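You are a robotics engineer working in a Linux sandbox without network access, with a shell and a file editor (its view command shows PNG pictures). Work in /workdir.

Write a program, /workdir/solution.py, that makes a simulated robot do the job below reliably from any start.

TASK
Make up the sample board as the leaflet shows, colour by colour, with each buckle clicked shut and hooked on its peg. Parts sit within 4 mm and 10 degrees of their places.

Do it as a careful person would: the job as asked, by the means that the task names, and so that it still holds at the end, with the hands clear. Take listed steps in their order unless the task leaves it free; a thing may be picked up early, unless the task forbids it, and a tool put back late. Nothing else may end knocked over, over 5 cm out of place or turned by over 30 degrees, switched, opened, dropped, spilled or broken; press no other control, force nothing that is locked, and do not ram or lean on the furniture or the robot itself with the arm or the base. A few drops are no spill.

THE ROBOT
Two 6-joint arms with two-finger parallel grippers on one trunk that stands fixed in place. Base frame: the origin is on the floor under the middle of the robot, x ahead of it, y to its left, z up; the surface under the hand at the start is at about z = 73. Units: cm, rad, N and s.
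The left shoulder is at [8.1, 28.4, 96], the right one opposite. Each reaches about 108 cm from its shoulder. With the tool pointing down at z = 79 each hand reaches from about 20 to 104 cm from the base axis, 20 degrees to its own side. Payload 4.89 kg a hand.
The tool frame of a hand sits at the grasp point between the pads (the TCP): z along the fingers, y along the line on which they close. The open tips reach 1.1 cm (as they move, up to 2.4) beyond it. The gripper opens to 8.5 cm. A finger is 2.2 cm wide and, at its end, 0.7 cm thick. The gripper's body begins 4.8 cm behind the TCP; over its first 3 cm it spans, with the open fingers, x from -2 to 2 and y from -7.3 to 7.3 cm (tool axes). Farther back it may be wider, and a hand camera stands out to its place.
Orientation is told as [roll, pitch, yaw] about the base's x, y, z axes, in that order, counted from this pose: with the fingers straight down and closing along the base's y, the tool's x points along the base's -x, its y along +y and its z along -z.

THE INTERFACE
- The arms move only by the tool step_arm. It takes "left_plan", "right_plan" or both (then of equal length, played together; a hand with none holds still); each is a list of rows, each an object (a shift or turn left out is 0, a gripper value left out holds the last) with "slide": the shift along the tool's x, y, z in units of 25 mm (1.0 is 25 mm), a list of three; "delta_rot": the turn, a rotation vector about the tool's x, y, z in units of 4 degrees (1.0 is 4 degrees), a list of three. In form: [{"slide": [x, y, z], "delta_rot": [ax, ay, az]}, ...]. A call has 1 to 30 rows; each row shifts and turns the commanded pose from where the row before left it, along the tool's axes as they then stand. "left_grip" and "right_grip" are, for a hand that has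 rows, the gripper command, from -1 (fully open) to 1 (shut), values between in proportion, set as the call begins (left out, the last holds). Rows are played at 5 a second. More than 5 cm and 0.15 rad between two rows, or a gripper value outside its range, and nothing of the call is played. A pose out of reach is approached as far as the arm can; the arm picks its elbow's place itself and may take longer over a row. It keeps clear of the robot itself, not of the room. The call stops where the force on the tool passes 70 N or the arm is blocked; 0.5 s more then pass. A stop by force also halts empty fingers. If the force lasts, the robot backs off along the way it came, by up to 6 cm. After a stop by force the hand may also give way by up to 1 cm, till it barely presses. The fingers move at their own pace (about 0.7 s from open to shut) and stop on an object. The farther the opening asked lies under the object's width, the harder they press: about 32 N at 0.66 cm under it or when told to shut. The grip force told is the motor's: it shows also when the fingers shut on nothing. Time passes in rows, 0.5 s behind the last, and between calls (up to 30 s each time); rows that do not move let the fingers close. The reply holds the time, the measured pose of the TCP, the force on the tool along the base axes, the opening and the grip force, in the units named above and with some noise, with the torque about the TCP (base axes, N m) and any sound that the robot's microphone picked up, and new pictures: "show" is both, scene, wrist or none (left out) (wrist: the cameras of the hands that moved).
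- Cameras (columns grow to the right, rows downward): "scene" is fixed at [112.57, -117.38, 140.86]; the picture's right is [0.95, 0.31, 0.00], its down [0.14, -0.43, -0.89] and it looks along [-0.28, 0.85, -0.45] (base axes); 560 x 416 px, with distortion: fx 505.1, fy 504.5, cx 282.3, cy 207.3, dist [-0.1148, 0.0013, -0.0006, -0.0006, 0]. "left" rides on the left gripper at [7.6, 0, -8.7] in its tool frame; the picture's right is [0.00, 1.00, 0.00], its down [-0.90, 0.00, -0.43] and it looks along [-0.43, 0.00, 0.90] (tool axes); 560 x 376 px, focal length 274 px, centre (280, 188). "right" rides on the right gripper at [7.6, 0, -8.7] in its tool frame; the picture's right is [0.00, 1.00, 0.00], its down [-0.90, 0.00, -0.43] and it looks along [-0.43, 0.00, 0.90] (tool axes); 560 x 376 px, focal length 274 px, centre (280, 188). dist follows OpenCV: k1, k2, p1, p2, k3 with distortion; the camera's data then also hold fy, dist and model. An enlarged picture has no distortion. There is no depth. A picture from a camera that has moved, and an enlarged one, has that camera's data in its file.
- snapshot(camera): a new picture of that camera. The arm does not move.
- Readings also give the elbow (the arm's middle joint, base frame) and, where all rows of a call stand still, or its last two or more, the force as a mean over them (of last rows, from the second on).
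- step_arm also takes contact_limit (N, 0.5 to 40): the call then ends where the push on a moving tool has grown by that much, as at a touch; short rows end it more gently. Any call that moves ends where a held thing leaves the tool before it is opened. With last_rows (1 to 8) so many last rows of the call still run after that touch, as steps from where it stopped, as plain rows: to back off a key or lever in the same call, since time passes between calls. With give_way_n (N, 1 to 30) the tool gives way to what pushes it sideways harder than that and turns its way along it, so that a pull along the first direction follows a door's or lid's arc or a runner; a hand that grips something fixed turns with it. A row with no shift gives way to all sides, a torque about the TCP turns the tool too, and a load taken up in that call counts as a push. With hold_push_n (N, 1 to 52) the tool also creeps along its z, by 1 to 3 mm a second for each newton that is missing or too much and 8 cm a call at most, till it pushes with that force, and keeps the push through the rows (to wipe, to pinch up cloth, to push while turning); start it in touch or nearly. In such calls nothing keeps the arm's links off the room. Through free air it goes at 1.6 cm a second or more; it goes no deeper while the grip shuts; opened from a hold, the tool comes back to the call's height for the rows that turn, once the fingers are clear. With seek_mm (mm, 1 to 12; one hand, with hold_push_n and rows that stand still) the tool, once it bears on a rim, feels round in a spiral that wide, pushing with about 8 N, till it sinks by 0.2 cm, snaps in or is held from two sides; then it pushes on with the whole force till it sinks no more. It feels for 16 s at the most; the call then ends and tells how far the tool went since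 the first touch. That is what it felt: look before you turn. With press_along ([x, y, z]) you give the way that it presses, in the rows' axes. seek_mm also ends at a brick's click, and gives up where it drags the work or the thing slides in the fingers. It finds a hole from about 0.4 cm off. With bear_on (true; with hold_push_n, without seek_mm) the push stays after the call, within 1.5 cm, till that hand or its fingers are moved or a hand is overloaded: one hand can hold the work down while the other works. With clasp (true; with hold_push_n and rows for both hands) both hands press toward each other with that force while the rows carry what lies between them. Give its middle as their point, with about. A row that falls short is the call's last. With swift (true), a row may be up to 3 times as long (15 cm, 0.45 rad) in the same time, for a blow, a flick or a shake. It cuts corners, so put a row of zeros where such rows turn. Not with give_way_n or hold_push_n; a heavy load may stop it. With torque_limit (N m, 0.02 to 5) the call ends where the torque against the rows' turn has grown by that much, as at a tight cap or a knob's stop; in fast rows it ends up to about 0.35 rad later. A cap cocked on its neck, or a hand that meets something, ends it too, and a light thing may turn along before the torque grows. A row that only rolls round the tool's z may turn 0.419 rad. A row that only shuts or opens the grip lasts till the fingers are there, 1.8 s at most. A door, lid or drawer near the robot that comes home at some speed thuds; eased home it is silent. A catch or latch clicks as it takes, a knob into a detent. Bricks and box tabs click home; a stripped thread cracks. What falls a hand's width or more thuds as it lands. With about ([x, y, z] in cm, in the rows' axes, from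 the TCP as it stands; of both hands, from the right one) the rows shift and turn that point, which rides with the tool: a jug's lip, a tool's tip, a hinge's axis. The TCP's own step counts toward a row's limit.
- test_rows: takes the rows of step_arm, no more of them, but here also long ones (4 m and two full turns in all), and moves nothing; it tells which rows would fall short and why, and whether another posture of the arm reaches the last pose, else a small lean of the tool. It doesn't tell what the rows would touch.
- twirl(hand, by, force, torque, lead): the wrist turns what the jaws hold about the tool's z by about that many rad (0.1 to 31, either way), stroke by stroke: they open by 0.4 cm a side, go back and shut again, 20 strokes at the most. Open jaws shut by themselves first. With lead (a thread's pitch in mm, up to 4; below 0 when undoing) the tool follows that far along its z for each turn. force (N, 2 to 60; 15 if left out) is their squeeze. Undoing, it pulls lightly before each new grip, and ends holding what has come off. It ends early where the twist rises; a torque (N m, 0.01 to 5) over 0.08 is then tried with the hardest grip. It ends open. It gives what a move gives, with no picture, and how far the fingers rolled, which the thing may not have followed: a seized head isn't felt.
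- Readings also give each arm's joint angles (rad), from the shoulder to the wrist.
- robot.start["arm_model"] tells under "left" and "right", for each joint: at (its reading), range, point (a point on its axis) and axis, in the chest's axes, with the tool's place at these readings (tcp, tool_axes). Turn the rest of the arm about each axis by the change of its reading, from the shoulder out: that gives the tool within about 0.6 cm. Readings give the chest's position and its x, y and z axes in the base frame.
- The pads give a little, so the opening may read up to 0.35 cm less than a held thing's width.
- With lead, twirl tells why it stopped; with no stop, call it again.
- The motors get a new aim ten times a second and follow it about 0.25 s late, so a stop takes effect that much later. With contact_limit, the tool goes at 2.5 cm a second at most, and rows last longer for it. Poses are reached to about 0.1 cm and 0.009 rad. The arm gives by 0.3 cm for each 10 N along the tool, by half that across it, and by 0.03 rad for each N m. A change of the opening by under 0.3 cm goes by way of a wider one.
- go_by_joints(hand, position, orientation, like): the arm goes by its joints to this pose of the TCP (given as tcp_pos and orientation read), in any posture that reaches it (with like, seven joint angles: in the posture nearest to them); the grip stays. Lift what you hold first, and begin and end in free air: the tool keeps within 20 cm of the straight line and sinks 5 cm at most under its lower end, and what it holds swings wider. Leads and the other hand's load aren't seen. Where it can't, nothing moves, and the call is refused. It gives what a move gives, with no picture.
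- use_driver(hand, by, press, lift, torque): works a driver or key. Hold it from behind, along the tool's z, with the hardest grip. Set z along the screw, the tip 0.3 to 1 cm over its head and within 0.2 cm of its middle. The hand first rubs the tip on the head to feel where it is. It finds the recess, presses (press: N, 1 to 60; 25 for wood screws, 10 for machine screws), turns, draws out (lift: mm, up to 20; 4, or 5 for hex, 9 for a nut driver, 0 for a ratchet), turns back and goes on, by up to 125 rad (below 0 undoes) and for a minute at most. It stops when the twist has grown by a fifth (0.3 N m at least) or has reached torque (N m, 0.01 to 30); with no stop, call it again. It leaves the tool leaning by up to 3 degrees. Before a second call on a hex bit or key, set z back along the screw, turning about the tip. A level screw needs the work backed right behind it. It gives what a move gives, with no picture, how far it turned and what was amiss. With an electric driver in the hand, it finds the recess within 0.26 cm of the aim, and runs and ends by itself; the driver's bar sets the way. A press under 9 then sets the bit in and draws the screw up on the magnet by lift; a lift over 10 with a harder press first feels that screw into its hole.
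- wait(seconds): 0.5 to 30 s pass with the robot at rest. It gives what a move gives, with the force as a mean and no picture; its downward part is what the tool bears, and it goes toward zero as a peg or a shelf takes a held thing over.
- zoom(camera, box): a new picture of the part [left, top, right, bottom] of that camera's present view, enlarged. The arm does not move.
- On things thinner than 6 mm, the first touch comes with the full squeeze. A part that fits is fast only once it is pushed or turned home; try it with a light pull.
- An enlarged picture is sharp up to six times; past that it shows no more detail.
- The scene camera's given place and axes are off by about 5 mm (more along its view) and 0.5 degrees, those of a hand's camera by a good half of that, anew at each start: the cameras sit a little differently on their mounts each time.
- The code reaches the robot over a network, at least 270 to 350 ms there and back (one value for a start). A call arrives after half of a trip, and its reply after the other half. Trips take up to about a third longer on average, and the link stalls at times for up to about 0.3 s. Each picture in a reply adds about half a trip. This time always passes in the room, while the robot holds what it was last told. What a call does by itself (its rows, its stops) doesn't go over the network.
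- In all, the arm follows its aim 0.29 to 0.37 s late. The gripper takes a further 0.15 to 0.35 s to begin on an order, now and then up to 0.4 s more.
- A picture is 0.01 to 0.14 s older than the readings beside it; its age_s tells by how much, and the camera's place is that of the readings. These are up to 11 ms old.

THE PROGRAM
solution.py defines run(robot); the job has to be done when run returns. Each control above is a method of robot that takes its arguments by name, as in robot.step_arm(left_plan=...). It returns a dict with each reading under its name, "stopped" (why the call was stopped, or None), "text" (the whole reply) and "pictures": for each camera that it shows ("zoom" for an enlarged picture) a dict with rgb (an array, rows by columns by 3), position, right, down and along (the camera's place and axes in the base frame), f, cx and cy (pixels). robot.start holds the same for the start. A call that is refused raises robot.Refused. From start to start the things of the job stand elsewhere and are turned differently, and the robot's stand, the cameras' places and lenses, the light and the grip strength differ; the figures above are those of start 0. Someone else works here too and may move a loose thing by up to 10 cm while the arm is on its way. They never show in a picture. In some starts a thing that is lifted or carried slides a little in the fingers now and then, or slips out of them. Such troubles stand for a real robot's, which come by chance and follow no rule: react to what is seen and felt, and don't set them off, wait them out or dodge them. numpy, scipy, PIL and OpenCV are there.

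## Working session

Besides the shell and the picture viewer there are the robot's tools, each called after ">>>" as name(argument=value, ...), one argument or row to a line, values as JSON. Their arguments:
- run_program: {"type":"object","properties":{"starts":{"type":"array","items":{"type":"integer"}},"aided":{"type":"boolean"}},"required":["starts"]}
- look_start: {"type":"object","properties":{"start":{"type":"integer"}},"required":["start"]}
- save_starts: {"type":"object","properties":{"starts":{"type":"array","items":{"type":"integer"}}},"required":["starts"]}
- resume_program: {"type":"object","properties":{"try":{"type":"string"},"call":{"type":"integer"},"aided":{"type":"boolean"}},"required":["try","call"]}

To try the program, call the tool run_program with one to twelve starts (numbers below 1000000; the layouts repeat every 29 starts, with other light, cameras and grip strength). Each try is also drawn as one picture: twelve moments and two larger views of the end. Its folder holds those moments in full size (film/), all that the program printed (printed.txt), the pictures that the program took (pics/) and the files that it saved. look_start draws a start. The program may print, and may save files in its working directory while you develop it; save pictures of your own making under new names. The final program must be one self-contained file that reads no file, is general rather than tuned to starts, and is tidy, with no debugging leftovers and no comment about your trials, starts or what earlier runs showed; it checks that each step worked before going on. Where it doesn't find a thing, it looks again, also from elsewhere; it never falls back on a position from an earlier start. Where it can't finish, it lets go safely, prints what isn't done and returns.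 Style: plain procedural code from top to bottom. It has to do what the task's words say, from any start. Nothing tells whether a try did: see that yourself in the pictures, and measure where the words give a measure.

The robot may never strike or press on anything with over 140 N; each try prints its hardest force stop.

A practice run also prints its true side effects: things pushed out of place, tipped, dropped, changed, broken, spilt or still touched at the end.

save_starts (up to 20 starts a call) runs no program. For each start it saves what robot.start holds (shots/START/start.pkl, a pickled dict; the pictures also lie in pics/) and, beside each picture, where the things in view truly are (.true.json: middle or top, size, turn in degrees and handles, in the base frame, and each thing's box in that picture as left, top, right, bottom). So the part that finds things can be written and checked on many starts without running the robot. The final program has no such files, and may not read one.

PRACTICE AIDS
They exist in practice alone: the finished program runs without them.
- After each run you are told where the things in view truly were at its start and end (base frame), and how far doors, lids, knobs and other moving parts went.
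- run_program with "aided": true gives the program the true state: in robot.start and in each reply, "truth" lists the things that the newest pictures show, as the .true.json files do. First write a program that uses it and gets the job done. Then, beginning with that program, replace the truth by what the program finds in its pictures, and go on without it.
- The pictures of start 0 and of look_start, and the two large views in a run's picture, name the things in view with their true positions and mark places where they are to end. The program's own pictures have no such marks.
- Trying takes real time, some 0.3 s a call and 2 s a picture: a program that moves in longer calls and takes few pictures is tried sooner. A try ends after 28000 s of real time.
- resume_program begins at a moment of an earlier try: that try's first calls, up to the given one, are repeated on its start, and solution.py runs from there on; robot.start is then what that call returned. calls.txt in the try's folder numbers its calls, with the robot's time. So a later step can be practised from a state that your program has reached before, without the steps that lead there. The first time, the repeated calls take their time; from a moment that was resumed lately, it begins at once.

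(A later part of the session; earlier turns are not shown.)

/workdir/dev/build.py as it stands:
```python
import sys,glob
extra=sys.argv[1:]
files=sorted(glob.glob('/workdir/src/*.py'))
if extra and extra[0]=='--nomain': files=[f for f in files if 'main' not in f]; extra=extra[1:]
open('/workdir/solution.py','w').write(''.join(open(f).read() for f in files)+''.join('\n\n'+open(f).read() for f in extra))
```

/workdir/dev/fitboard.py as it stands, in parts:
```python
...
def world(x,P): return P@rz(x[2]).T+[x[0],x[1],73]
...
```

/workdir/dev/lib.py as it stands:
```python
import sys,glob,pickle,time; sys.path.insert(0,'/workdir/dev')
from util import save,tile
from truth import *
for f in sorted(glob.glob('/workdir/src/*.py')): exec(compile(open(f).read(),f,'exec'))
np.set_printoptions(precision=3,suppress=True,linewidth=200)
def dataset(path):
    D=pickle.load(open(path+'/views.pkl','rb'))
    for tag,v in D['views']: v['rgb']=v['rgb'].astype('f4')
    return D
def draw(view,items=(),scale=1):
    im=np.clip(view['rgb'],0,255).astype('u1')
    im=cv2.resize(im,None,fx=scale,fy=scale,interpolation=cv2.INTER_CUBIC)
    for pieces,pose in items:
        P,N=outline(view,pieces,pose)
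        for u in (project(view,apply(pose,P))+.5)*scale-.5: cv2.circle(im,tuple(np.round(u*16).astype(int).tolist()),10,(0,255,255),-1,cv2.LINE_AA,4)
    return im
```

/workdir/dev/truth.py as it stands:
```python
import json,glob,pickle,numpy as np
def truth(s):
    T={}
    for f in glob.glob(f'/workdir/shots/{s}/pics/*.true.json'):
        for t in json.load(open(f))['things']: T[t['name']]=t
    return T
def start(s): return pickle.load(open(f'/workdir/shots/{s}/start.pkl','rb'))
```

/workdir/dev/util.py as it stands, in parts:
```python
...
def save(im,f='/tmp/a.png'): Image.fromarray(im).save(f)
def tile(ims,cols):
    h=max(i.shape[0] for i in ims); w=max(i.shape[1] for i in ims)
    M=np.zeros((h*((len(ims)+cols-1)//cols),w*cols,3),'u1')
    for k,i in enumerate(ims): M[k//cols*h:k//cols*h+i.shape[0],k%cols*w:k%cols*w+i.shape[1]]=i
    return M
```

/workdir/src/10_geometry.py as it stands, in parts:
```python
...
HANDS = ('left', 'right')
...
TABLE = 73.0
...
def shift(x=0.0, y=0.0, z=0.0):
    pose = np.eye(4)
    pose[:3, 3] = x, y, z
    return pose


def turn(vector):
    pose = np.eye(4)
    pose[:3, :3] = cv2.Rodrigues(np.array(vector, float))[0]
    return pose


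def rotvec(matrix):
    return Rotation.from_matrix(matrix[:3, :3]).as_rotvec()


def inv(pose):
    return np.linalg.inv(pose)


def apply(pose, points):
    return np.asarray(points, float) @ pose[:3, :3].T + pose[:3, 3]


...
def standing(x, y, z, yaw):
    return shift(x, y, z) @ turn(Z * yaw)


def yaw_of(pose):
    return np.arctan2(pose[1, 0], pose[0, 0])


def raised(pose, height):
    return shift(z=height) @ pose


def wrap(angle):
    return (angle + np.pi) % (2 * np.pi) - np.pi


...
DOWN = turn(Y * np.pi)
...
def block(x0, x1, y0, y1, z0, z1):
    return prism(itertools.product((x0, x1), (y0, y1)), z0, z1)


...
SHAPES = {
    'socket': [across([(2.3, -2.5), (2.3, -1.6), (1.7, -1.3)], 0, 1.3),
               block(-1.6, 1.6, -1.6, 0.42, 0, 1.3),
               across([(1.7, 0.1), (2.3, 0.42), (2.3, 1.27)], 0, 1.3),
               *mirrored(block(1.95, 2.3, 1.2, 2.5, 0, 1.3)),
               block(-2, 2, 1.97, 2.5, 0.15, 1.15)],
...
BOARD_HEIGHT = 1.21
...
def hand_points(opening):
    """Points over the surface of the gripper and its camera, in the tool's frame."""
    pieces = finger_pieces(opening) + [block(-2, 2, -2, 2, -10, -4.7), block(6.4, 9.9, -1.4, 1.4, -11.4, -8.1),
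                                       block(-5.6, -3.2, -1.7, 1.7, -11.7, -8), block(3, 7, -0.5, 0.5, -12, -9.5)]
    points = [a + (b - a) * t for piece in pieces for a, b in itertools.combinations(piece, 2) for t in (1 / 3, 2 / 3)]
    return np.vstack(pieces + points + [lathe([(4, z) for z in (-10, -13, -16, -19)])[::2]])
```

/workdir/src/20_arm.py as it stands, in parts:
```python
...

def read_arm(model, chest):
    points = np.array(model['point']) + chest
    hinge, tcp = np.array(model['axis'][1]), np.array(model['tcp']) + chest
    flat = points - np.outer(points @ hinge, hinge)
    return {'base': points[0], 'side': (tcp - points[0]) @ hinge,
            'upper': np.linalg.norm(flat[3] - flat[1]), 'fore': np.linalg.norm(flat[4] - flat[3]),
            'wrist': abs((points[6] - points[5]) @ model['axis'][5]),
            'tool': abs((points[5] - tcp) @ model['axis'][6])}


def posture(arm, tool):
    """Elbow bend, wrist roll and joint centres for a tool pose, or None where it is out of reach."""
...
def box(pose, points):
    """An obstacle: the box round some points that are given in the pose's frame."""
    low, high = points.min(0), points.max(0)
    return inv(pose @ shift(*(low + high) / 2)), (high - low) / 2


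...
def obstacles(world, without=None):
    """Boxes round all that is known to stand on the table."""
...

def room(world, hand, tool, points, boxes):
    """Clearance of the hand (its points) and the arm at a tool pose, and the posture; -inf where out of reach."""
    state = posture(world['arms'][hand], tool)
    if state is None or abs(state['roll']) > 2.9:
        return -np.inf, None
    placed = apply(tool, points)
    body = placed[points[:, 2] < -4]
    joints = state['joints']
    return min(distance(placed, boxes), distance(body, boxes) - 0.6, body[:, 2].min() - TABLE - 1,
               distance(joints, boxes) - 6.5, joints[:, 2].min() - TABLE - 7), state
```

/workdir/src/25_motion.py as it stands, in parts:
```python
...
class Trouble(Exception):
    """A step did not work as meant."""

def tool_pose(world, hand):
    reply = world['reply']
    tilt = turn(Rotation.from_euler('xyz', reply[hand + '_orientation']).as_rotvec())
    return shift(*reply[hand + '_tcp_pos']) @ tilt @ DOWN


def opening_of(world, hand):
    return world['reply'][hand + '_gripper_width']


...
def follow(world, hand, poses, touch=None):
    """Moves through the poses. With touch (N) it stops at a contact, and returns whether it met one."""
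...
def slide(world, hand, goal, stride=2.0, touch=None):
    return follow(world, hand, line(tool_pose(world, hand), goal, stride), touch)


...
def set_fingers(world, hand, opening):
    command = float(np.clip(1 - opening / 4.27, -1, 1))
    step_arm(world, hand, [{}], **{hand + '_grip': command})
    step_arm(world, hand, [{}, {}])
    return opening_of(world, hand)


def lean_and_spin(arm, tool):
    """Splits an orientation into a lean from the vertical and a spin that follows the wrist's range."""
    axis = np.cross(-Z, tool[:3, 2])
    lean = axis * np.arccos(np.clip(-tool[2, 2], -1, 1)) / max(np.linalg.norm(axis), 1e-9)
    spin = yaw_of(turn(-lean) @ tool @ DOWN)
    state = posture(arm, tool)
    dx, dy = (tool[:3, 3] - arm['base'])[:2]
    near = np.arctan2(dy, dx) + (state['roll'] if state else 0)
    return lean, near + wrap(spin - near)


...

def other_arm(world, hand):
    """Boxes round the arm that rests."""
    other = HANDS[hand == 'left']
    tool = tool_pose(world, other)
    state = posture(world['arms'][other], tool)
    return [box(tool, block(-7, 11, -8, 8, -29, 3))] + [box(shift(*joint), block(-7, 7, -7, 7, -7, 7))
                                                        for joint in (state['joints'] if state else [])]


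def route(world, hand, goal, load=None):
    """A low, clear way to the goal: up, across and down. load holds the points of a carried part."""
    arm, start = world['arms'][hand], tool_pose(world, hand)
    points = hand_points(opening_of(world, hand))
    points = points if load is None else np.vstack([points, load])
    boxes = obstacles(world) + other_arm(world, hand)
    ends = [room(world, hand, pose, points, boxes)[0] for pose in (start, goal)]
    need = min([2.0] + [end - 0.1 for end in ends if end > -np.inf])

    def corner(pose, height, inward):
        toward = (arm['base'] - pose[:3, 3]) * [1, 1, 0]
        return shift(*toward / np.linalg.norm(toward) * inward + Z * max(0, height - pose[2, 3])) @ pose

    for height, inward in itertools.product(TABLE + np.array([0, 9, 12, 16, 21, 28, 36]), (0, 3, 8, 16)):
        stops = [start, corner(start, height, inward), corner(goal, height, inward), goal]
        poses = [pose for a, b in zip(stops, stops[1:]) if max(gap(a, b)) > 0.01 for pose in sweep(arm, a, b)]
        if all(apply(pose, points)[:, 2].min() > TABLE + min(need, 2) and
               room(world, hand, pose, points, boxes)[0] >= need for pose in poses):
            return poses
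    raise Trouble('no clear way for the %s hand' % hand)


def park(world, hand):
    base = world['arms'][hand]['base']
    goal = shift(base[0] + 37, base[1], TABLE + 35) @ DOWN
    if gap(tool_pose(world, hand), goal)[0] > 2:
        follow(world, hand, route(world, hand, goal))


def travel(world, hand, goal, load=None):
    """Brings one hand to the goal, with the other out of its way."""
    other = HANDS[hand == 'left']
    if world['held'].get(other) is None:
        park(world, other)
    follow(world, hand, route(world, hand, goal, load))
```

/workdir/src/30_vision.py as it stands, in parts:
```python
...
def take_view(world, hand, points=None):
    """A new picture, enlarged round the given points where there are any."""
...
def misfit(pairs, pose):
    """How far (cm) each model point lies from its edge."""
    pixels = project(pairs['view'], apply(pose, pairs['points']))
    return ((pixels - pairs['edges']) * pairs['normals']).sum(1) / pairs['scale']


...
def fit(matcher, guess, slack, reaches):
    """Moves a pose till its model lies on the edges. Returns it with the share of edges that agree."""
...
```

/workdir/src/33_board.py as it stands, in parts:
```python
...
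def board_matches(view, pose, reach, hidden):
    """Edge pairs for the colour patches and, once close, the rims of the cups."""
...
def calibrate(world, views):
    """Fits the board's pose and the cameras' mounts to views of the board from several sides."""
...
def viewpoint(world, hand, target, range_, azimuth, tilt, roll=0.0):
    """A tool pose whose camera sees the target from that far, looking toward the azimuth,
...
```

```bash
cd /workdir; cat > /tmp/t1.py <<'E'
import sys; sys.path.insert(0,'/workdir/dev')
from lib import *
for s in (3,10,12,17,19):
    D=dataset(f'/workdir/runs/010_start{s}')
    b=D['truth']['sample board']
    w={'parts':{},'mounts':{h:np.zeros(6) for h in HANDS},'board':standing(*b['centre'][:2],TABLE+BOARD_HEIGHT,np.radians(b['yaw']))}
    B0=w['board'].copy()
    V=[v for t,v in D['views'] if t=='cal']
    t=time.time()
    e=calibrate(w,V); e2=calibrate(w,V)
    print(s,'%.3f %.3f'%(e,e2),'%.1fs'%(time.time()-t),(inv(B0)@w['board'])[:3,3],rotvec(inv(B0)@w['board']),w['mounts'])
    for v in V:
        M=board_matches(v,w['board'],.1,v['hidden'])
        pose,sc=fit(lambda pose,reach:board_matches(v,pose,reach,v['hidden'])[:1],w['board'],(3,3,1e-3,1e-3,1e-3,.5),(.4,.3,.2,.15,.1,.1))
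        d=inv(w['board'])@pose
        print('   ',v['hand'],['%.3f'%np.median(abs(misfit(m,w['board'])[m['found']])) for m in M],['%.3f'%np.mean(misfit(m,w['board'])[m['found']]) for m in M],d[:2,3],rotvec(d)[2].round(4),'%.2f'%sc)
E
python3 /tmp/t1.py
```

```text
3 0.015 0.015 0.6s [-0.04  -0.117  0.   ] [-0.001  0.001 -0.005] {'left': array([-0.074, -0.361,  0.063, -0.002,  0.002,  0.004]), 'right': array([ 0.107,  0.077, -0.836,  0.003, -0.001, -0.001])}
    right ['0.041', '0.029'] ['0.003', '-0.011'] [0.059 0.037] 0.0001 0.93
    right ['0.007', '0.017'] ['0.005', '-0.024'] [0.039 0.003] 0.0 0.93
    right ['0.007', '0.014'] ['0.003', '-0.026'] [0.028 0.015] 0.0011 0.91
    right ['0.011', '0.025'] ['0.005', '-0.030'] [ 0.041 -0.012] -0.0001 0.94
    left ['0.013', '0.022'] ['0.004', '-0.014'] [-0.012 -0.015] -0.0012 0.99
    left ['0.005', '0.017'] ['0.004', '-0.012'] [-0.02  -0.005] 0.0003 0.99
    left ['0.005', '0.010'] ['0.004', '-0.003'] [-0.001 -0.001] -0.0007 1.00
    left ['0.036', '0.014'] ['-0.005', '-0.009'] [0.013 0.037] 0.0008 0.94
10 0.029 0.030 0.6s [-0.025 -0.108  0.   ] [0. 0. 0.] {'left': array([-0.134, -0.019,  0.524, -0.001,  0.001, -0.001]), 'right': array([-0.205,  0.225,  0.043, -0.005, -0.004, -0.003])}
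    left ['0.010', '0.012'] ['0.010', '-0.012'] [0.03 0.01] 0.0007 0.97
    left ['0.006', '0.012'] ['0.006', '-0.004'] [-0.003 -0.006] 0.0003 0.97
    left ['0.060', '0.059'] ['0.036', '-0.012'] [ 0.107 -0.048] -0.0005 0.97
    left ['0.029', '0.040'] ['0.019', '-0.009'] [-0.035 -0.065] 0.0031 0.90
    right ['0.009', '0.015'] ['0.006', '-0.009'] [-0.028  0.008] -0.0009 0.96
    right ['0.040', '0.056'] ['0.013', '-0.012'] [0.058 0.057] -0.0015 0.97
    right ['0.067', '0.071'] ['0.042', '-0.015'] [-0.134  0.062] -0.0003 0.90
    right ['0.019', '0.017'] ['0.021', '-0.015'] [-0.029 -0.025] 0.0022 0.90
12 0.026 0.024 0.7s [ 0.032 -0.127  0.   ] [-0.001  0.002  0.005] {'left': array([-0.211, -0.279, -0.283, -0.005,  0.001, -0.004]), 'right': array([ 0.28 ,  0.061, -0.076, -0.006,  0.   ,  0.003])}
    left ['0.015', '0.047'] ['-0.003', '-0.010'] [ 0.086 -0.017] -0.0018 0.90
    left ['0.010', '0.068'] ['-0.002', '-0.012'] [ 0.173 -0.002] 0.0017 0.90
    left ['0.066', '0.067'] ['0.003', '-0.011'] [0.044 0.061] -0.0013 0.94
    left ['0.022', '0.055'] ['-0.005', '0.006'] [0.111 0.028] 0.0008 0.92
    right ['0.006', '0.014'] ['-0.003', '-0.005'] [-0.037 -0.003] -0.0002 0.91
    right ['0.005', '0.015'] ['-0.005', '-0.009'] [-0.027 -0.   ] 0.0004 1.00
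    right ['0.012', '0.019'] ['-0.000', '-0.008'] [-0.01  -0.016] -0.0008 0.97
    right ['0.006', '0.026'] ['0.001', '-0.018'] [-0.041  0.006] 0.0001 0.92
17 0.024 0.023 0.7s [0.003 0.03  0.   ] [ 0.001 -0.    -0.004] {'left': array([ 0.09 , -0.149,  0.531,  0.005,  0.001,  0.   ]), 'right': array([-0.327, -0.04 , -0.279, -0.002,  0.002, -0.001])}
    left ['0.003', '0.055'] ['-0.007', '-0.004'] [ 0.09  -0.015] 0.0003 0.90
    left ['0.010', '0.059'] ['-0.011', '0.017'] [ 0.199 -0.   ] -0.0013 0.85
    left ['0.059', '0.072'] ['-0.006', '0.027'] [-0.025  0.06 ] 0.0012 0.94
    left ['0.012', '0.060'] ['-0.006', '0.002'] [0.043 0.016] 0.0019 0.93
    right ['0.007', '0.017'] ['0.008', '-0.014'] [-0.006 -0.004] 0.0008 0.98
    right ['0.014', '0.024'] ['0.013', '-0.023'] [-0.03  -0.002] 0.0005 0.99
    right ['0.016', '0.025'] ['0.014', '-0.024'] [-0.01 -0.01] -0.0 0.94
    right ['0.009', '0.017'] ['0.007', '-0.017'] [-0.012 -0.019] 0.0017 0.87
19 0.019 0.020 0.6s [-0.013 -0.029  0.   ] [-0.001 -0.001  0.008] {'left': array([-0.05 ,  0.267, -0.488, -0.004,  0.   ,  0.005]), 'right': array([-0.073, -0.007, -0.232,  0.003, -0.005, -0.001])}
    left ['0.015', '0.027'] ['0.005', '-0.025'] [ 0.059 -0.026] 0.0027 0.91
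    left ['0.024', '0.081'] ['0.018', '-0.013'] [ 0.134 -0.024] 0.0014 0.98
    left ['0.015', '0.026'] ['0.009', '-0.025'] [0.037 0.018] -0.0018 0.98
    left ['0.011', '0.050'] ['0.006', '-0.024'] [0.089 0.017] 0.0012 0.94
    right ['0.008', '0.020'] ['-0.006', '-0.006'] [-0.035 -0.003] 0.0002 0.98
    right ['0.007', '0.014'] ['-0.003', '-0.012'] [-0.007  0.008] 0.0005 1.00
    right ['0.016', '0.021'] ['-0.009', '-0.012'] [-0.038 -0.012] -0.0002 1.00
    right ['0.009', '0.015'] ['-0.001', '-0.007'] [-0.024  0.009] -0.0012 0.99
```

```bash
cd /workdir; cat > /tmp/t1.py <<'E'
import sys; sys.path.insert(0,'/workdir/dev')
from lib import *
import lib
for s in (3,10,12,17,19):
  D=dataset(f'/workdir/runs/010_start{s}')
  b=D['truth']['sample board']
  for h in HANDS:
    lib.FLAT=(3,3,.3,.01,.01,.5)
    w={'parts':{},'mounts':{h:np.zeros(6) for h in HANDS},'board':standing(*b['centre'][:2],TABLE+BOARD_HEIGHT,np.radians(b['yaw']))}
    B0=w['board'].copy()
    V=[v for t,v in D['views'] if t=='cal' and v['hand']==h]
    t=time.time()
    e=calibrate(w,V); e2=calibrate(w,V)
    print(s,h,'%.3f %.3f'%(e,e2),(w['board']-B0)[:3,3],rotvec(w['board']@inv(B0)).round(4),w['mounts'][h])
    for v in V:
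        M=board_matches(v,w['board'],.1,v['hidden'])
        pose,sc=fit(lambda pose,reach:board_matches(v,pose,reach,v['hidden'])[:1],w['board'],(3,3,1e-3,1e-3,1e-3,.5),(.4,.3,.2,.15,.1,.1))
        d=inv(w['board'])@pose
        print('   ',v['hand'],['%.3f'%np.median(abs(misfit(m,w['board'])[m['found']])) for m in M],['%.3f'%np.mean(misfit(m,w['board'])[m['found']]) for m in M],d[:2,3],rotvec(d)[2].round(4),'%.2f'%sc)
E
python3 /tmp/t1.py
```

```text
3 left 0.007 0.007 [-0.076 -0.139  0.094] [-0.002 -0.    -0.001] [-0.085 -0.279 -0.045 -0.     0.003  0.   ]
    left ['0.008', '0.018'] ['0.005', '-0.016'] [ 0.003 -0.013] -0.0004 0.99
    left ['0.002', '0.010'] ['0.001', '-0.010'] [0.007 0.002] 0.0 0.96
    left ['0.006', '0.008'] ['0.004', '-0.007'] [0.008 0.005] 0.0001 1.00
    left ['0.005', '0.009'] ['-0.001', '-0.011'] [-0.004  0.006] -0.0003 0.94
3 right 0.014 0.014 [ 0.065 -0.019 -0.079] [ 0.001  0.004 -0.006] [ 0.074 -0.023 -0.647  0.001 -0.001  0.002]
    right ['0.016', '0.013'] ['-0.006', '-0.019'] [0.027 0.024] 0.0009 0.93
    right ['0.008', '0.029'] ['0.004', '-0.034'] [0.011 0.   ] 0.0002 0.96
    right ['0.008', '0.028'] ['0.005', '-0.037'] [-0.023 -0.007] -0.0005 1.00
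    right ['0.007', '0.030'] ['0.006', '-0.032'] [-0.015  0.001] 0.0007 0.93
10 left 0.009 0.009 [0.046 0.158 0.168] [-0.004  0.001 -0.002] [-0.097  0.124  0.36   0.001  0.     0.001]
    left ['0.008', '0.011'] ['0.008', '-0.010'] [-0.015 -0.   ] -0.0001 0.93
    left ['0.006', '0.007'] ['0.005', '-0.005'] [0.007 0.002] -0.0004 0.97
    left ['0.006', '0.009'] ['0.004', '-0.009'] [ 0.014 -0.001] 0.0001 0.96
    left ['0.013', '0.007'] ['0.010', '-0.007'] [ 0.02  -0.005] 0.0001 0.94
10 right 0.012 0.012 [ 0.047 -0.01   0.016] [-0.003 -0.    -0.003] [-0.219  0.202  0.05  -0.004 -0.005 -0.002]
    right ['0.008', '0.006'] ['0.007', '-0.006'] [0.013 0.004] -0.0007 0.97
    right ['0.011', '0.011'] ['0.013', '-0.011'] [ 0.015 -0.009] -0.0006 0.95
    right ['0.012', '0.013'] ['0.014', '-0.015'] [-0.017 -0.007] -0.0001 0.87
    right ['0.027', '0.013'] ['0.025', '-0.011'] [0.016 0.011] -0.0006 0.91
12 left 0.008 0.008 [ 0.044 -0.096  0.114] [-0.001  0.001  0.004] [-0.2   -0.084 -0.198  0.001  0.002 -0.001]
    left ['0.005', '0.013'] ['0.006', '-0.012'] [ 0.008 -0.001] -0.0001 0.97
    left ['0.004', '0.014'] ['0.003', '-0.013'] [ 0.008 -0.   ] -0.0 0.97
    left ['0.011', '0.010'] ['0.008', '-0.011'] [-0.003 -0.004] -0.0003 1.00
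    left ['0.006', '0.015'] ['0.000', '-0.020'] [-0.007  0.007] 0.0001 0.90
12 right 0.007 0.007 [-0.095 -0.117  0.012] [-0.001  0.002  0.007] [ 0.285  0.116 -0.122 -0.004  0.001  0.   ]
    right ['0.007', '0.008'] ['-0.005', '-0.007'] [ 0. -0.] 0.0 1.00
    right ['0.006', '0.012'] ['-0.006', '-0.012'] [-0.002 -0.001] 0.0 1.00
    right ['0.005', '0.012'] ['-0.004', '-0.015'] [-0.    -0.001] -0.0001 0.98
    right ['0.005', '0.020'] ['-0.002', '-0.019'] [-0.     0.002] -0.0 0.93
17 left 0.009 0.009 [ 0.008 -0.144  0.179] [-0.003 -0.002 -0.003] [ 0.065 -0.186  0.601 -0.001  0.    -0.001]
    left ['0.009', '0.015'] ['-0.004', '-0.011'] [ 0.008 -0.006] 0.0001 0.91
    left ['0.006', '0.013'] ['-0.002', '-0.008'] [-0.011 -0.004] 0.0002 0.94
    left ['0.006', '0.008'] ['-0.002', '-0.009'] [0.004 0.005] -0.0 1.00
    left ['0.006', '0.015'] ['-0.000', '-0.010'] [-0.01   0.008] 0.0001 0.97
17 right 0.015 0.015 [ 0.014 -0.005  0.018] [-0.003 -0.002 -0.004] [-0.294 -0.011 -0.298 -0.001  0.001 -0.001]
    right ['0.008', '0.013'] ['0.008', '-0.012'] [-0.001 -0.002] 0.0005 0.99
    right ['0.016', '0.018'] ['0.013', '-0.019'] [-0.012  0.002] 0.0004 0.99
    right ['0.012', '0.022'] ['0.011', '-0.020'] [-0.009  0.003] 0.0002 0.94
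    right ['0.007', '0.016'] ['0.008', '-0.018'] [ 0.001 -0.018] 0.001 0.87
19 left 0.012 0.012 [-0.036 -0.051  0.119] [-0.001  0.004  0.013] [ 0.139  0.424 -0.533 -0.001 -0.004 -0.001]
    left ['0.004', '0.019'] ['0.004', '-0.020'] [-0.001 -0.003] -0.0001 1.00
    left ['0.006', '0.019'] ['0.005', '-0.023'] [0.001 0.001] 0.0004 1.00
    left ['0.011', '0.020'] ['0.010', '-0.025'] [ 0.006 -0.002] -0.0006 0.96
    left ['0.009', '0.025'] ['0.008', '-0.032'] [-0.002  0.004] 0.0004 0.94
19 right 0.007 0.007 [-0.035  0.043  0.022] [-0.     0.001  0.007] [-0.094  0.012 -0.242  0.003 -0.005  0.001]
    right ['0.006', '0.009'] ['-0.004', '-0.007'] [-0.013  0.001] 0.0001 0.98
    right ['0.006', '0.010'] ['-0.004', '-0.012'] [ 0.017 -0.003] 0.0002 1.00
    right ['0.007', '0.013'] ['-0.004', '-0.010'] [ 0.001 -0.003] -0.0004 1.00
    right ['0.006', '0.012'] ['-0.002', '-0.009'] [0.002 0.005] -0.0005 0.99
```

```bash
cd /workdir; cat > /tmp/t1.py <<'E'
import sys; sys.path.insert(0,'/workdir/dev')
from lib import *
ims=[]
for s in (10,12,19):
  D=dataset(f'/workdir/runs/010_start{s}')
  for t,v in D['views']:
    if t in('black buckle socket','black buckle clip'): ims.append(cv2.resize(draw(v),None,fx=.75,fy=.75,interpolation=cv2.INTER_AREA))
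save(tile(ims,4))
E
python3 /tmp/t1.py
```

```text
(no output)
```

View /tmp/a.png

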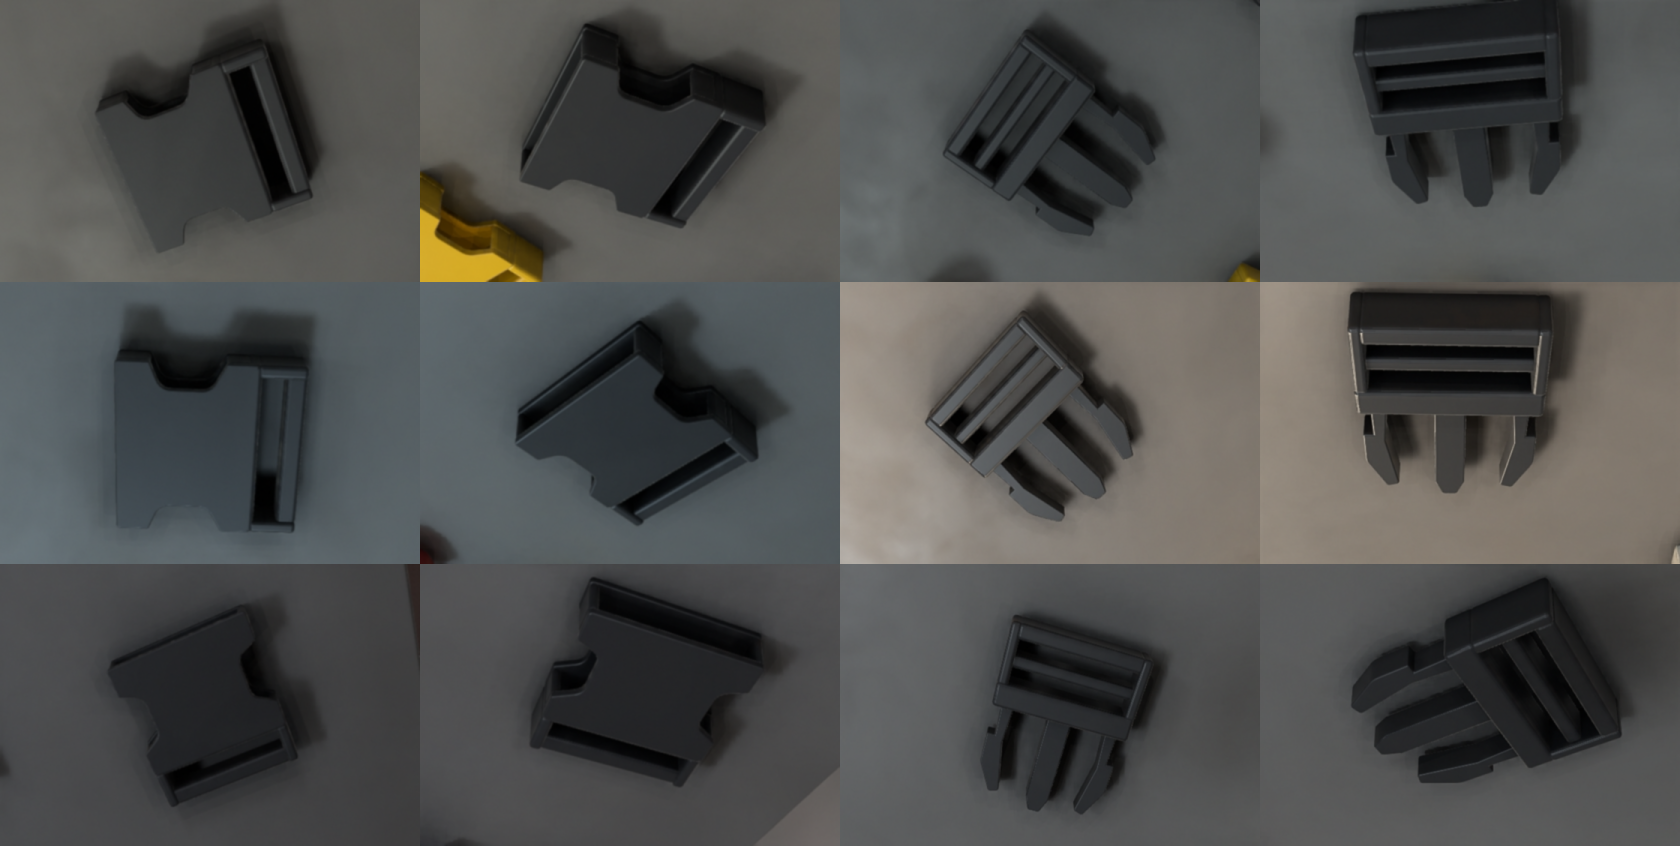

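```bash
cd /workdir; cat dev/reach.py; cat runs/010_start1/printed.txt | tail -20; cat runs/010_start3/printed.txt | tail; python3 - <<'E'
import sys; sys.path.insert(0,'/workdir/dev')
from lib import *
for s in range(29):
    T=truth(s)
    print(s,len(T),T['sample board']['centre'][:2],T['sample board']['yaw'],[k for k in T if not any(x in k for x in('buckle','toggle','sign','board'))], [ (k,T[k]['centre'],T[k]['size'],T[k]['yaw']) for k in T if 'leaflet' in k][:1])
E
```

```text
import sys,time; sys.path.insert(0,'/workdir/dev')
from truth import *
for f in ('10_geometry','20_arm','40_plan'): exec(open(f'/workdir/src/{f}.py').read())
np.set_printoptions(precision=2,suppress=True,linewidth=200)
def true_world(s):
    T=truth(s); d=start(s)
    w={'arms':{h:read_arm(d['arm_model'][h],np.array(d['chest position'])) for h in HANDS},'parts':{}}
    b=T['sample board']; y=b['yaw']
    ref=np.degrees(np.arctan2(*(np.array(T['yellow buckle clip']['centre'])-T['red buckle clip']['centre'])[1::-1]))
    y=min((y+k*90 for k in range(-4,5)),key=lambda a:abs(a-ref))
    w['board']=standing(*b['centre'][:2],TABLE+BOARD_HEIGHT,np.radians(y))
    for c in COLOURS:
        for k,n in (('socket','buckle socket'),('clip','buckle clip'),('toggle','cord toggle')):
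            t=T[c+' '+n]; w['parts'][c,k]=standing(*t['centre'][:2],73,np.radians(t['yaw']))
    t=T['blue sign']; w['parts']['blue','sign']=w['rest']=standing(*t['centre'][:2],73.5,np.radians(t['yaw']))
    ty=np.radians(45*round(y/45))
    w['leaflet']=standing(*b['centre'][:2],73,ty)@shift(0,17.5)
    return w
if __name__=='__main__':
  d=start(0)
  for h in HANDS:
    a=read_arm(d['arm_model'][h],np.array(d['chest position'])); print(a); p=posture(a,shift(*d[h+'_tcp_pos'])@DOWN); print(p['bend'],p['roll'],p['joints'][-1],d[h+'_elbow'],d[h+'_joint angles'])
  HP={k:hand_points(v+1.2) for k,v in WIDTH.items()}; print(len(HP['clip']))
  for s in range(29):
    w=true_world(s); out=[]
    for kind in ('socket','clip','toggle','sign'):
        G=sorted(grasps(kind),key=lambda g:abs(g[1])+g[2]*.3)
        for c in (COLOURS if kind!='sign' else ['blue']):
            part=(c,kind); boxes=obstacles(w,part); P=w['parts'][part]; Q=w['board']@seat(part)
            best=None; pick=None; put=None
            for g,lean,cost in G:
                for h in HANDS:
                    if posture(w['arms'][h],P@g) is None and put: continue
                    a=room(w,h,P@g,HP[kind],boxes)[0]>.15; 
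                    if not a and put: continue
                    b=room(w,h,Q@g,HP[kind],boxes)[0]>.1
                    tag='%s%d'%(h[0].upper(),round(np.degrees(lean)))+('*' if cost else '')
                    if a and not pick: pick=tag
                    if b and not put: put=tag
                    if a and b: best=tag; break
                if best: break
            out.append('%-6s'%(best or '[%s>%s]'%(pick,put)))
            w['parts'][part]=Q
        out.append('|')
    print('%2d'%s,*out,flush=True)
Traceback (most recent call last):
  File "solution.py", line 700, in run
    travel(w,h,t); shot('survey',h); shot('survey2',h,around(p,17))
    ~~~~~~^^^^^^^
  File "solution.py", line 372, in travel
    follow(world, hand, route(world, hand, goal, load))
                        ~~~~~^^^^^^^^^^^^^^^^^^^^^^^^^
  File "solution.py", line 357, in route
    raise Trouble('no clear way for the %s hand' % hand)
<run_path>.Trouble: no clear way for the left hand
black cord toggle no clear way for the left hand
black buckle socket no clear way for the left hand
0 16 [86.1, -3.4] -47.0 ['green webbing roll'] []
1 16 [78.3, -13.7] -34.0 ['green webbing roll'] []
2 16 [76.7, -13.2] -36.0 ['green webbing roll'] []
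3 16 [74.5, 48.5] 7.0 ['green webbing roll'] []
4 16 [83.3, -15.5] -37.0 ['green webbing roll'] []
5 16 [82.2, -19.1] -44.0 ['green webbing roll'] []
6 16 [74.7, 45.5] -3.0 ['green webbing roll'] []
7 16 [79.4, -15.5] -46.0 ['green webbing roll'] []
8 16 [84.6, -9.9] -50.0 ['green webbing roll'] []
9 16 [87.3, -11.7] -38.0 ['green webbing roll'] []
10 16 [87.9, -7.5] 141.0 ['green webbing roll'] []
11 16 [85.0, -5.0] -46.0 ['green webbing roll'] []
12 16 [83.8, -14.9] -41.0 ['green webbing roll'] []
13 16 [71.4, 52.4] 1.0 ['green webbing roll'] []
14 16 [88.9, -11.5] -47.0 ['green webbing roll'] []
15 16 [80.3, -10.6] -60.0 ['green webbing roll', 'black webbing roll'] []
16 16 [80.0, -9.9] 140.0 ['green webbing roll'] []
17 16 [87.0, -13.2] -129.0 ['green webbing roll'] []
18 16 [84.5, -4.4] -43.0 ['green webbing roll'] []
19 15 [87.7, -12.4] -86.0 [] []
20 16 [87.2, -6.4] -54.0 ['green webbing roll'] []
21 16 [75.1, 53.4] 11.0 ['green webbing roll'] []
22 15 [83.9, -8.7] -44.0 [] []
23 16 [88.7, -12.4] -47.0 ['green webbing roll'] []
24 16 [80.7, -7.8] -42.0 ['green webbing roll'] []
25 16 [76.4, -12.9] -49.0 ['green webbing roll'] []
26 16 [82.5, -8.7] -37.0 ['green webbing roll'] []
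27 16 [84.0, -10.3] -43.0 ['green webbing roll'] []
28 16 [79.3, -13.2] 143.0 ['green webbing roll'] []
```

```bash
cd /workdir; cat > /tmp/t1.py <<'E'
import sys; sys.path.insert(0,'/workdir/dev')
from lib import *
ims=[]
for s in (3,10,12,17,19):
  D=dataset(f'/workdir/runs/010_start{s}')
  for t,v in D['views']:
    if 'toggle' in t: ims.append(draw(v)[20:356,140:420])
save(tile(ims,6))
E
python3 /tmp/t1.py
```

```text
(no output)
```

View /tmp/a.png

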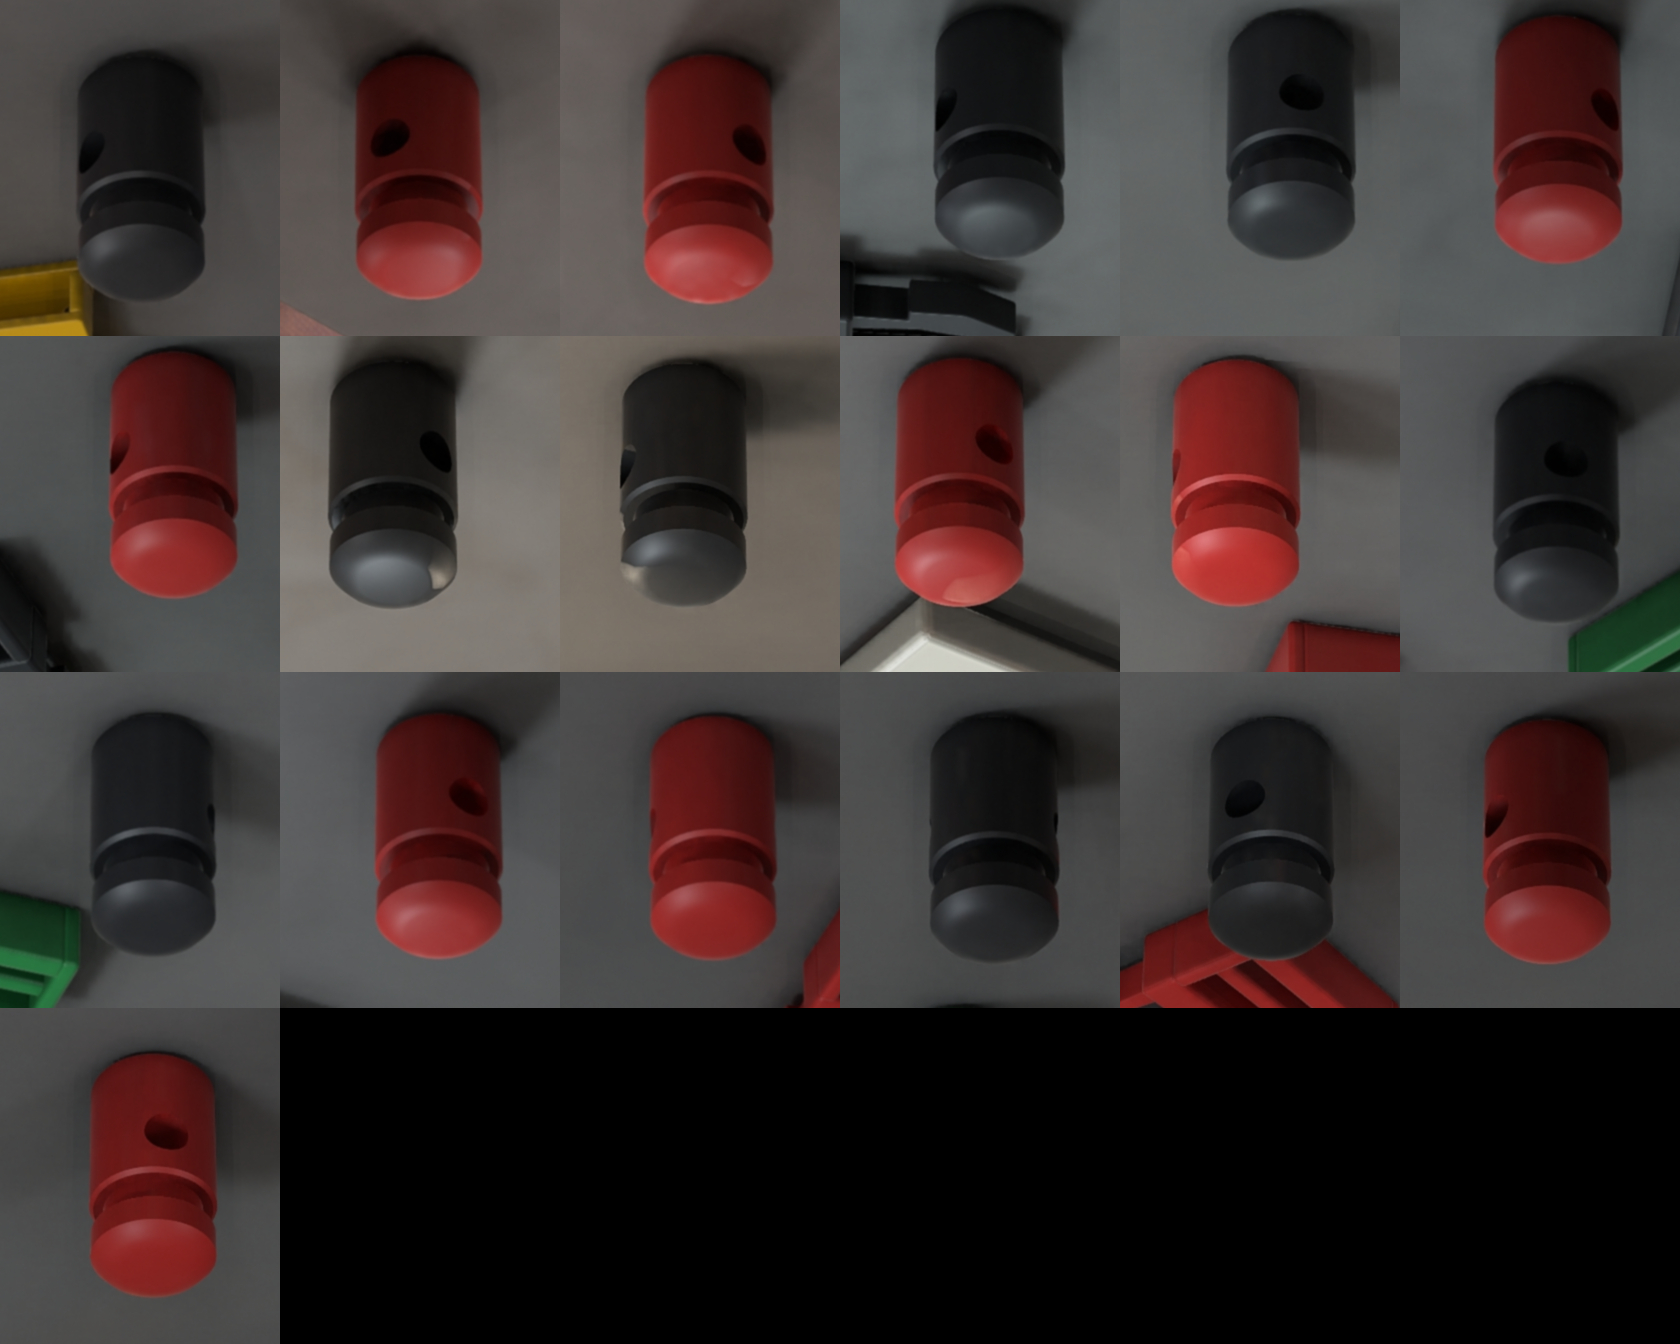

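```bash
cd /workdir; python3 - <<'E'
import re
s=open('src/25_motion.py').read()
a=s.index('def lean_and_spin'); b=s.index('def other_arm')
s=s[:a]+'''def polar(arm, tool):
    """A tool pose as bearing, radius and height round the shoulder, with its lean and the spin of the wrist."""
    dx, dy = (tool[:3, 3] - arm['base'])[:2]
    bearing = np.arctan2(dy, dx)
    local = turn(-Z * bearing) @ tool
    axis = np.cross(-Z, local[:3, 2])
    lean = axis * np.arccos(np.clip(-local[2, 2], -1, 1)) / max(np.linalg.norm(axis), 1e-9)
    roll = (posture(arm, tool) or {'roll': 0})['roll']
    spin = roll + wrap(yaw_of(turn(-lean) @ local @ DOWN) - roll)
    return np.array([bearing, np.hypot(dx, dy), tool[2, 3], lean[0], lean[1], spin])


def sweep(arm, start, end):
    """Poses between two sets of polar values; the wrist never rolls through its stop."""
    change = abs(end - start)
    length = np.linalg.norm(change[:3] * [max(start[1], end[1]), 1, 1])
    count = int(np.ceil(max(length / 3, (change[0] + np.hypot(*change[3:5]) + change[5]) / 0.13) - 0.01))
    return [standing(*arm['base'][:2], height, bearing) @ shift(radius) @ turn((tip, lean, 0)) @ turn(Z * spin) @ DOWN
            for bearing, radius, height, tip, lean, spin in np.linspace(start, end, count + 1)[1:]]


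'''+s[b:]
a=s.index('def route'); b=s.index('def park')
s=s[:a]+'''def route(world, hand, goal):
    """A low, clear way to the goal for the hand and what it holds: up, across and down."""
    arm, start = world['arms'][hand], tool_pose(world, hand)
    points = np.vstack([hand_points(opening_of(world, hand)), load_points(world, hand)])
    boxes = obstacles(world) + other_arm(world, hand) + [box(shift(z=TABLE), block(-200, 200, -200, 200, -50, 0))]
    ends = [room(world, hand, pose, points, boxes, ROLL_STOP)[0] for pose in (start, goal)]
    need = min([2.0] + [end - 0.15 for end in ends if end > -np.inf])
    first, last = polar(arm, start), polar(arm, goal)

    def corner(values, height, inward):
        middling = np.clip(values[1], 45, max(45, values[1] - inward))
        return np.array([values[0], middling if inward else values[1], max(values[2], height), *values[3:]])

    for height, inward in itertools.product(TABLE + np.array([0, 9, 12, 16, 21, 28, 36]), (0, 3, 8, 16, 30)):
        stops = [first, corner(first, height, inward), corner(last, height, inward), last]
        poses = [pose for a, b in zip(stops, stops[1:]) for pose in sweep(arm, a, b)]
        if all(room(world, hand, pose, points, boxes, ROLL_STOP)[0] >= need for pose in poses):
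            return poses
    raise Trouble('no clear way for the %s hand' % hand)


'''+s[b:]
a=s.index('def travel')
s=s[:a]+'''def travel(world, hand, goal):
    """Brings one hand to the goal, with the other out of its way unless that holds something."""
    if not world['held'][other(hand)]:
        park(world, other(hand))
    follow(world, hand, route(world, hand, goal))
'''
s=s.replace('''    other = HANDS[hand == 'left']
    tool = tool_pose(world, other)
    state = posture(world['arms'][other], tool)
''','''    tool = tool_pose(world, other(hand))
    state = posture(world['arms'][other(hand)], tool)
''')
s=s.replace('''def tool_pose''','''def other(hand):
    return HANDS[hand == 'left']


def tool_pose''')
s=s.replace('''def route''','''def load_points(world, hand):
    """The corners of the held part, in the tool's frame."""
    if not world['held'][hand]:
        return np.zeros((0, 3))
    part, grip = world['held'][hand]
    return apply(grip, np.vstack(SHAPES[part[1]]))


def route''')
open('src/25_motion.py','w').write(s)
s=open('src/20_arm.py').read()
s=s.replace("def room(world, hand, tool, points, boxes):","def room(world, hand, tool, points, boxes, roll=ROLL_STOP - 0.12):").replace("abs(state['roll']) > 2.9","abs(state['roll']) > roll")
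s=s.replace("def read_arm","ROLL_STOP = 3.03\n\n\ndef read_arm")
open('src/20_arm.py','w').write(s)
s=open('src/30_vision.py').read()
E
cat > dev/collect2.py <<'E'
import pickle
def run(robot):
    r=robot.start
    w={'robot':robot,'reply':r,'parts':{},'held':{h:None for h in HANDS},'mounts':{h:np.zeros(6) for h in HANDS},
       'arms':{h:read_arm(r['arm_model'][h],np.array(r['chest position'])) for h in HANDS}}
    T={t['name']:t for t in r['truth']}
    out=[]; touches=[]
    def shot(tag,h,pts=None):
        v=take_view(w,h,pts); v=dict(v); v['rgb']=np.round(v['rgb']).astype('u1'); v['opening']=opening_of(w,h); v['tcp']=tool_pose(w,h); out.append((tag,v)); return v
    b=T['sample board']; y=np.radians(b['yaw'])
    w['board']=B=standing(*b['centre'][:2],TABLE+BOARD_HEIGHT,y)
    ty=0 if b['centre'][1]>30 else -np.pi/2 if abs(b['yaw']+86)<2 else -np.pi/4
    c=B[:3,3]
    for h in HANDS: park(w,h)
    for h in HANDS:
        base=w['arms'][h]['base']
        for az in ((-.7,0.) if h=='left' else (.7,0.)):
            t=standing(*base[:2],TABLE+36,az)@shift(52)@turn(-Y*.85)@DOWN
            travel(w,h,t); shot('over',h)
    w['leaflet']=standing(*b['centre'][:2],73,ty)@shift(0,16.5)
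    def best(h,target,rng,az,tilt,roll=0):
        for dt,da,dr in sorted(itertools.product((0,.15,.3,.45,.6),np.arange(-3,3.1,.25),(0,5,12,20)),key=lambda k:k[0]*3+abs(k[1])+k[2]/10):
            t=viewpoint(w,h,target,rng+dr,az+da,tilt+dt,roll)
            if t is not None: return t
    for h in HANDS:
        az=np.arctan2(*(c-w['arms'][h]['base'])[1::-1])
        for tilt,da,roll,rng in ((.3,0,0,30),(.3,0,1.4,30),(.3,0,-1.4,30),(.8,.5,0,30),(.3,0,2.4,24),(.8,-.5,-2,24)):
            t=best(h,c,rng,az+da,tilt,roll)
            if t is None: continue
            travel(w,h,t); shot('cal',h,apply(B,block(-14,14,-9,7,0,0)))
        set_fingers(w,h,0)
        for x in (-10,10):
            p=apply(B,(x,-4,0))
            for lean in (0,.3):
              t=standing(*p,np.arctan2(*(p-w['arms'][h]['base'])[1::-1]))@turn(-Y*lean)@DOWN
              if posture(w['arms'][h],raised(t,8)) and lean==0:
                travel(w,h,raised(t,8)); slide(w,h,raised(t,3.2)); hit=slide(w,h,raised(t,1.8),.05,touch=2)
                r=w['reply']=robot.wait(seconds=.6)
                shot('touch',h); v=out.pop()[1]
                print(h,x,hit,'tcp',r[h+'_tcp_pos'],'cam',v['tool'][:3,3].round(2),r[h+'_contact_force'])
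                slide(w,h,raised(t,8))
        set_fingers(w,h,8.6)
    pickle.dump({'views':out,'truth':T,'board':B},open('views.pkl','wb'))
E
python3 dev/build.py dev/collect2.py
```

```text
(no output)
```

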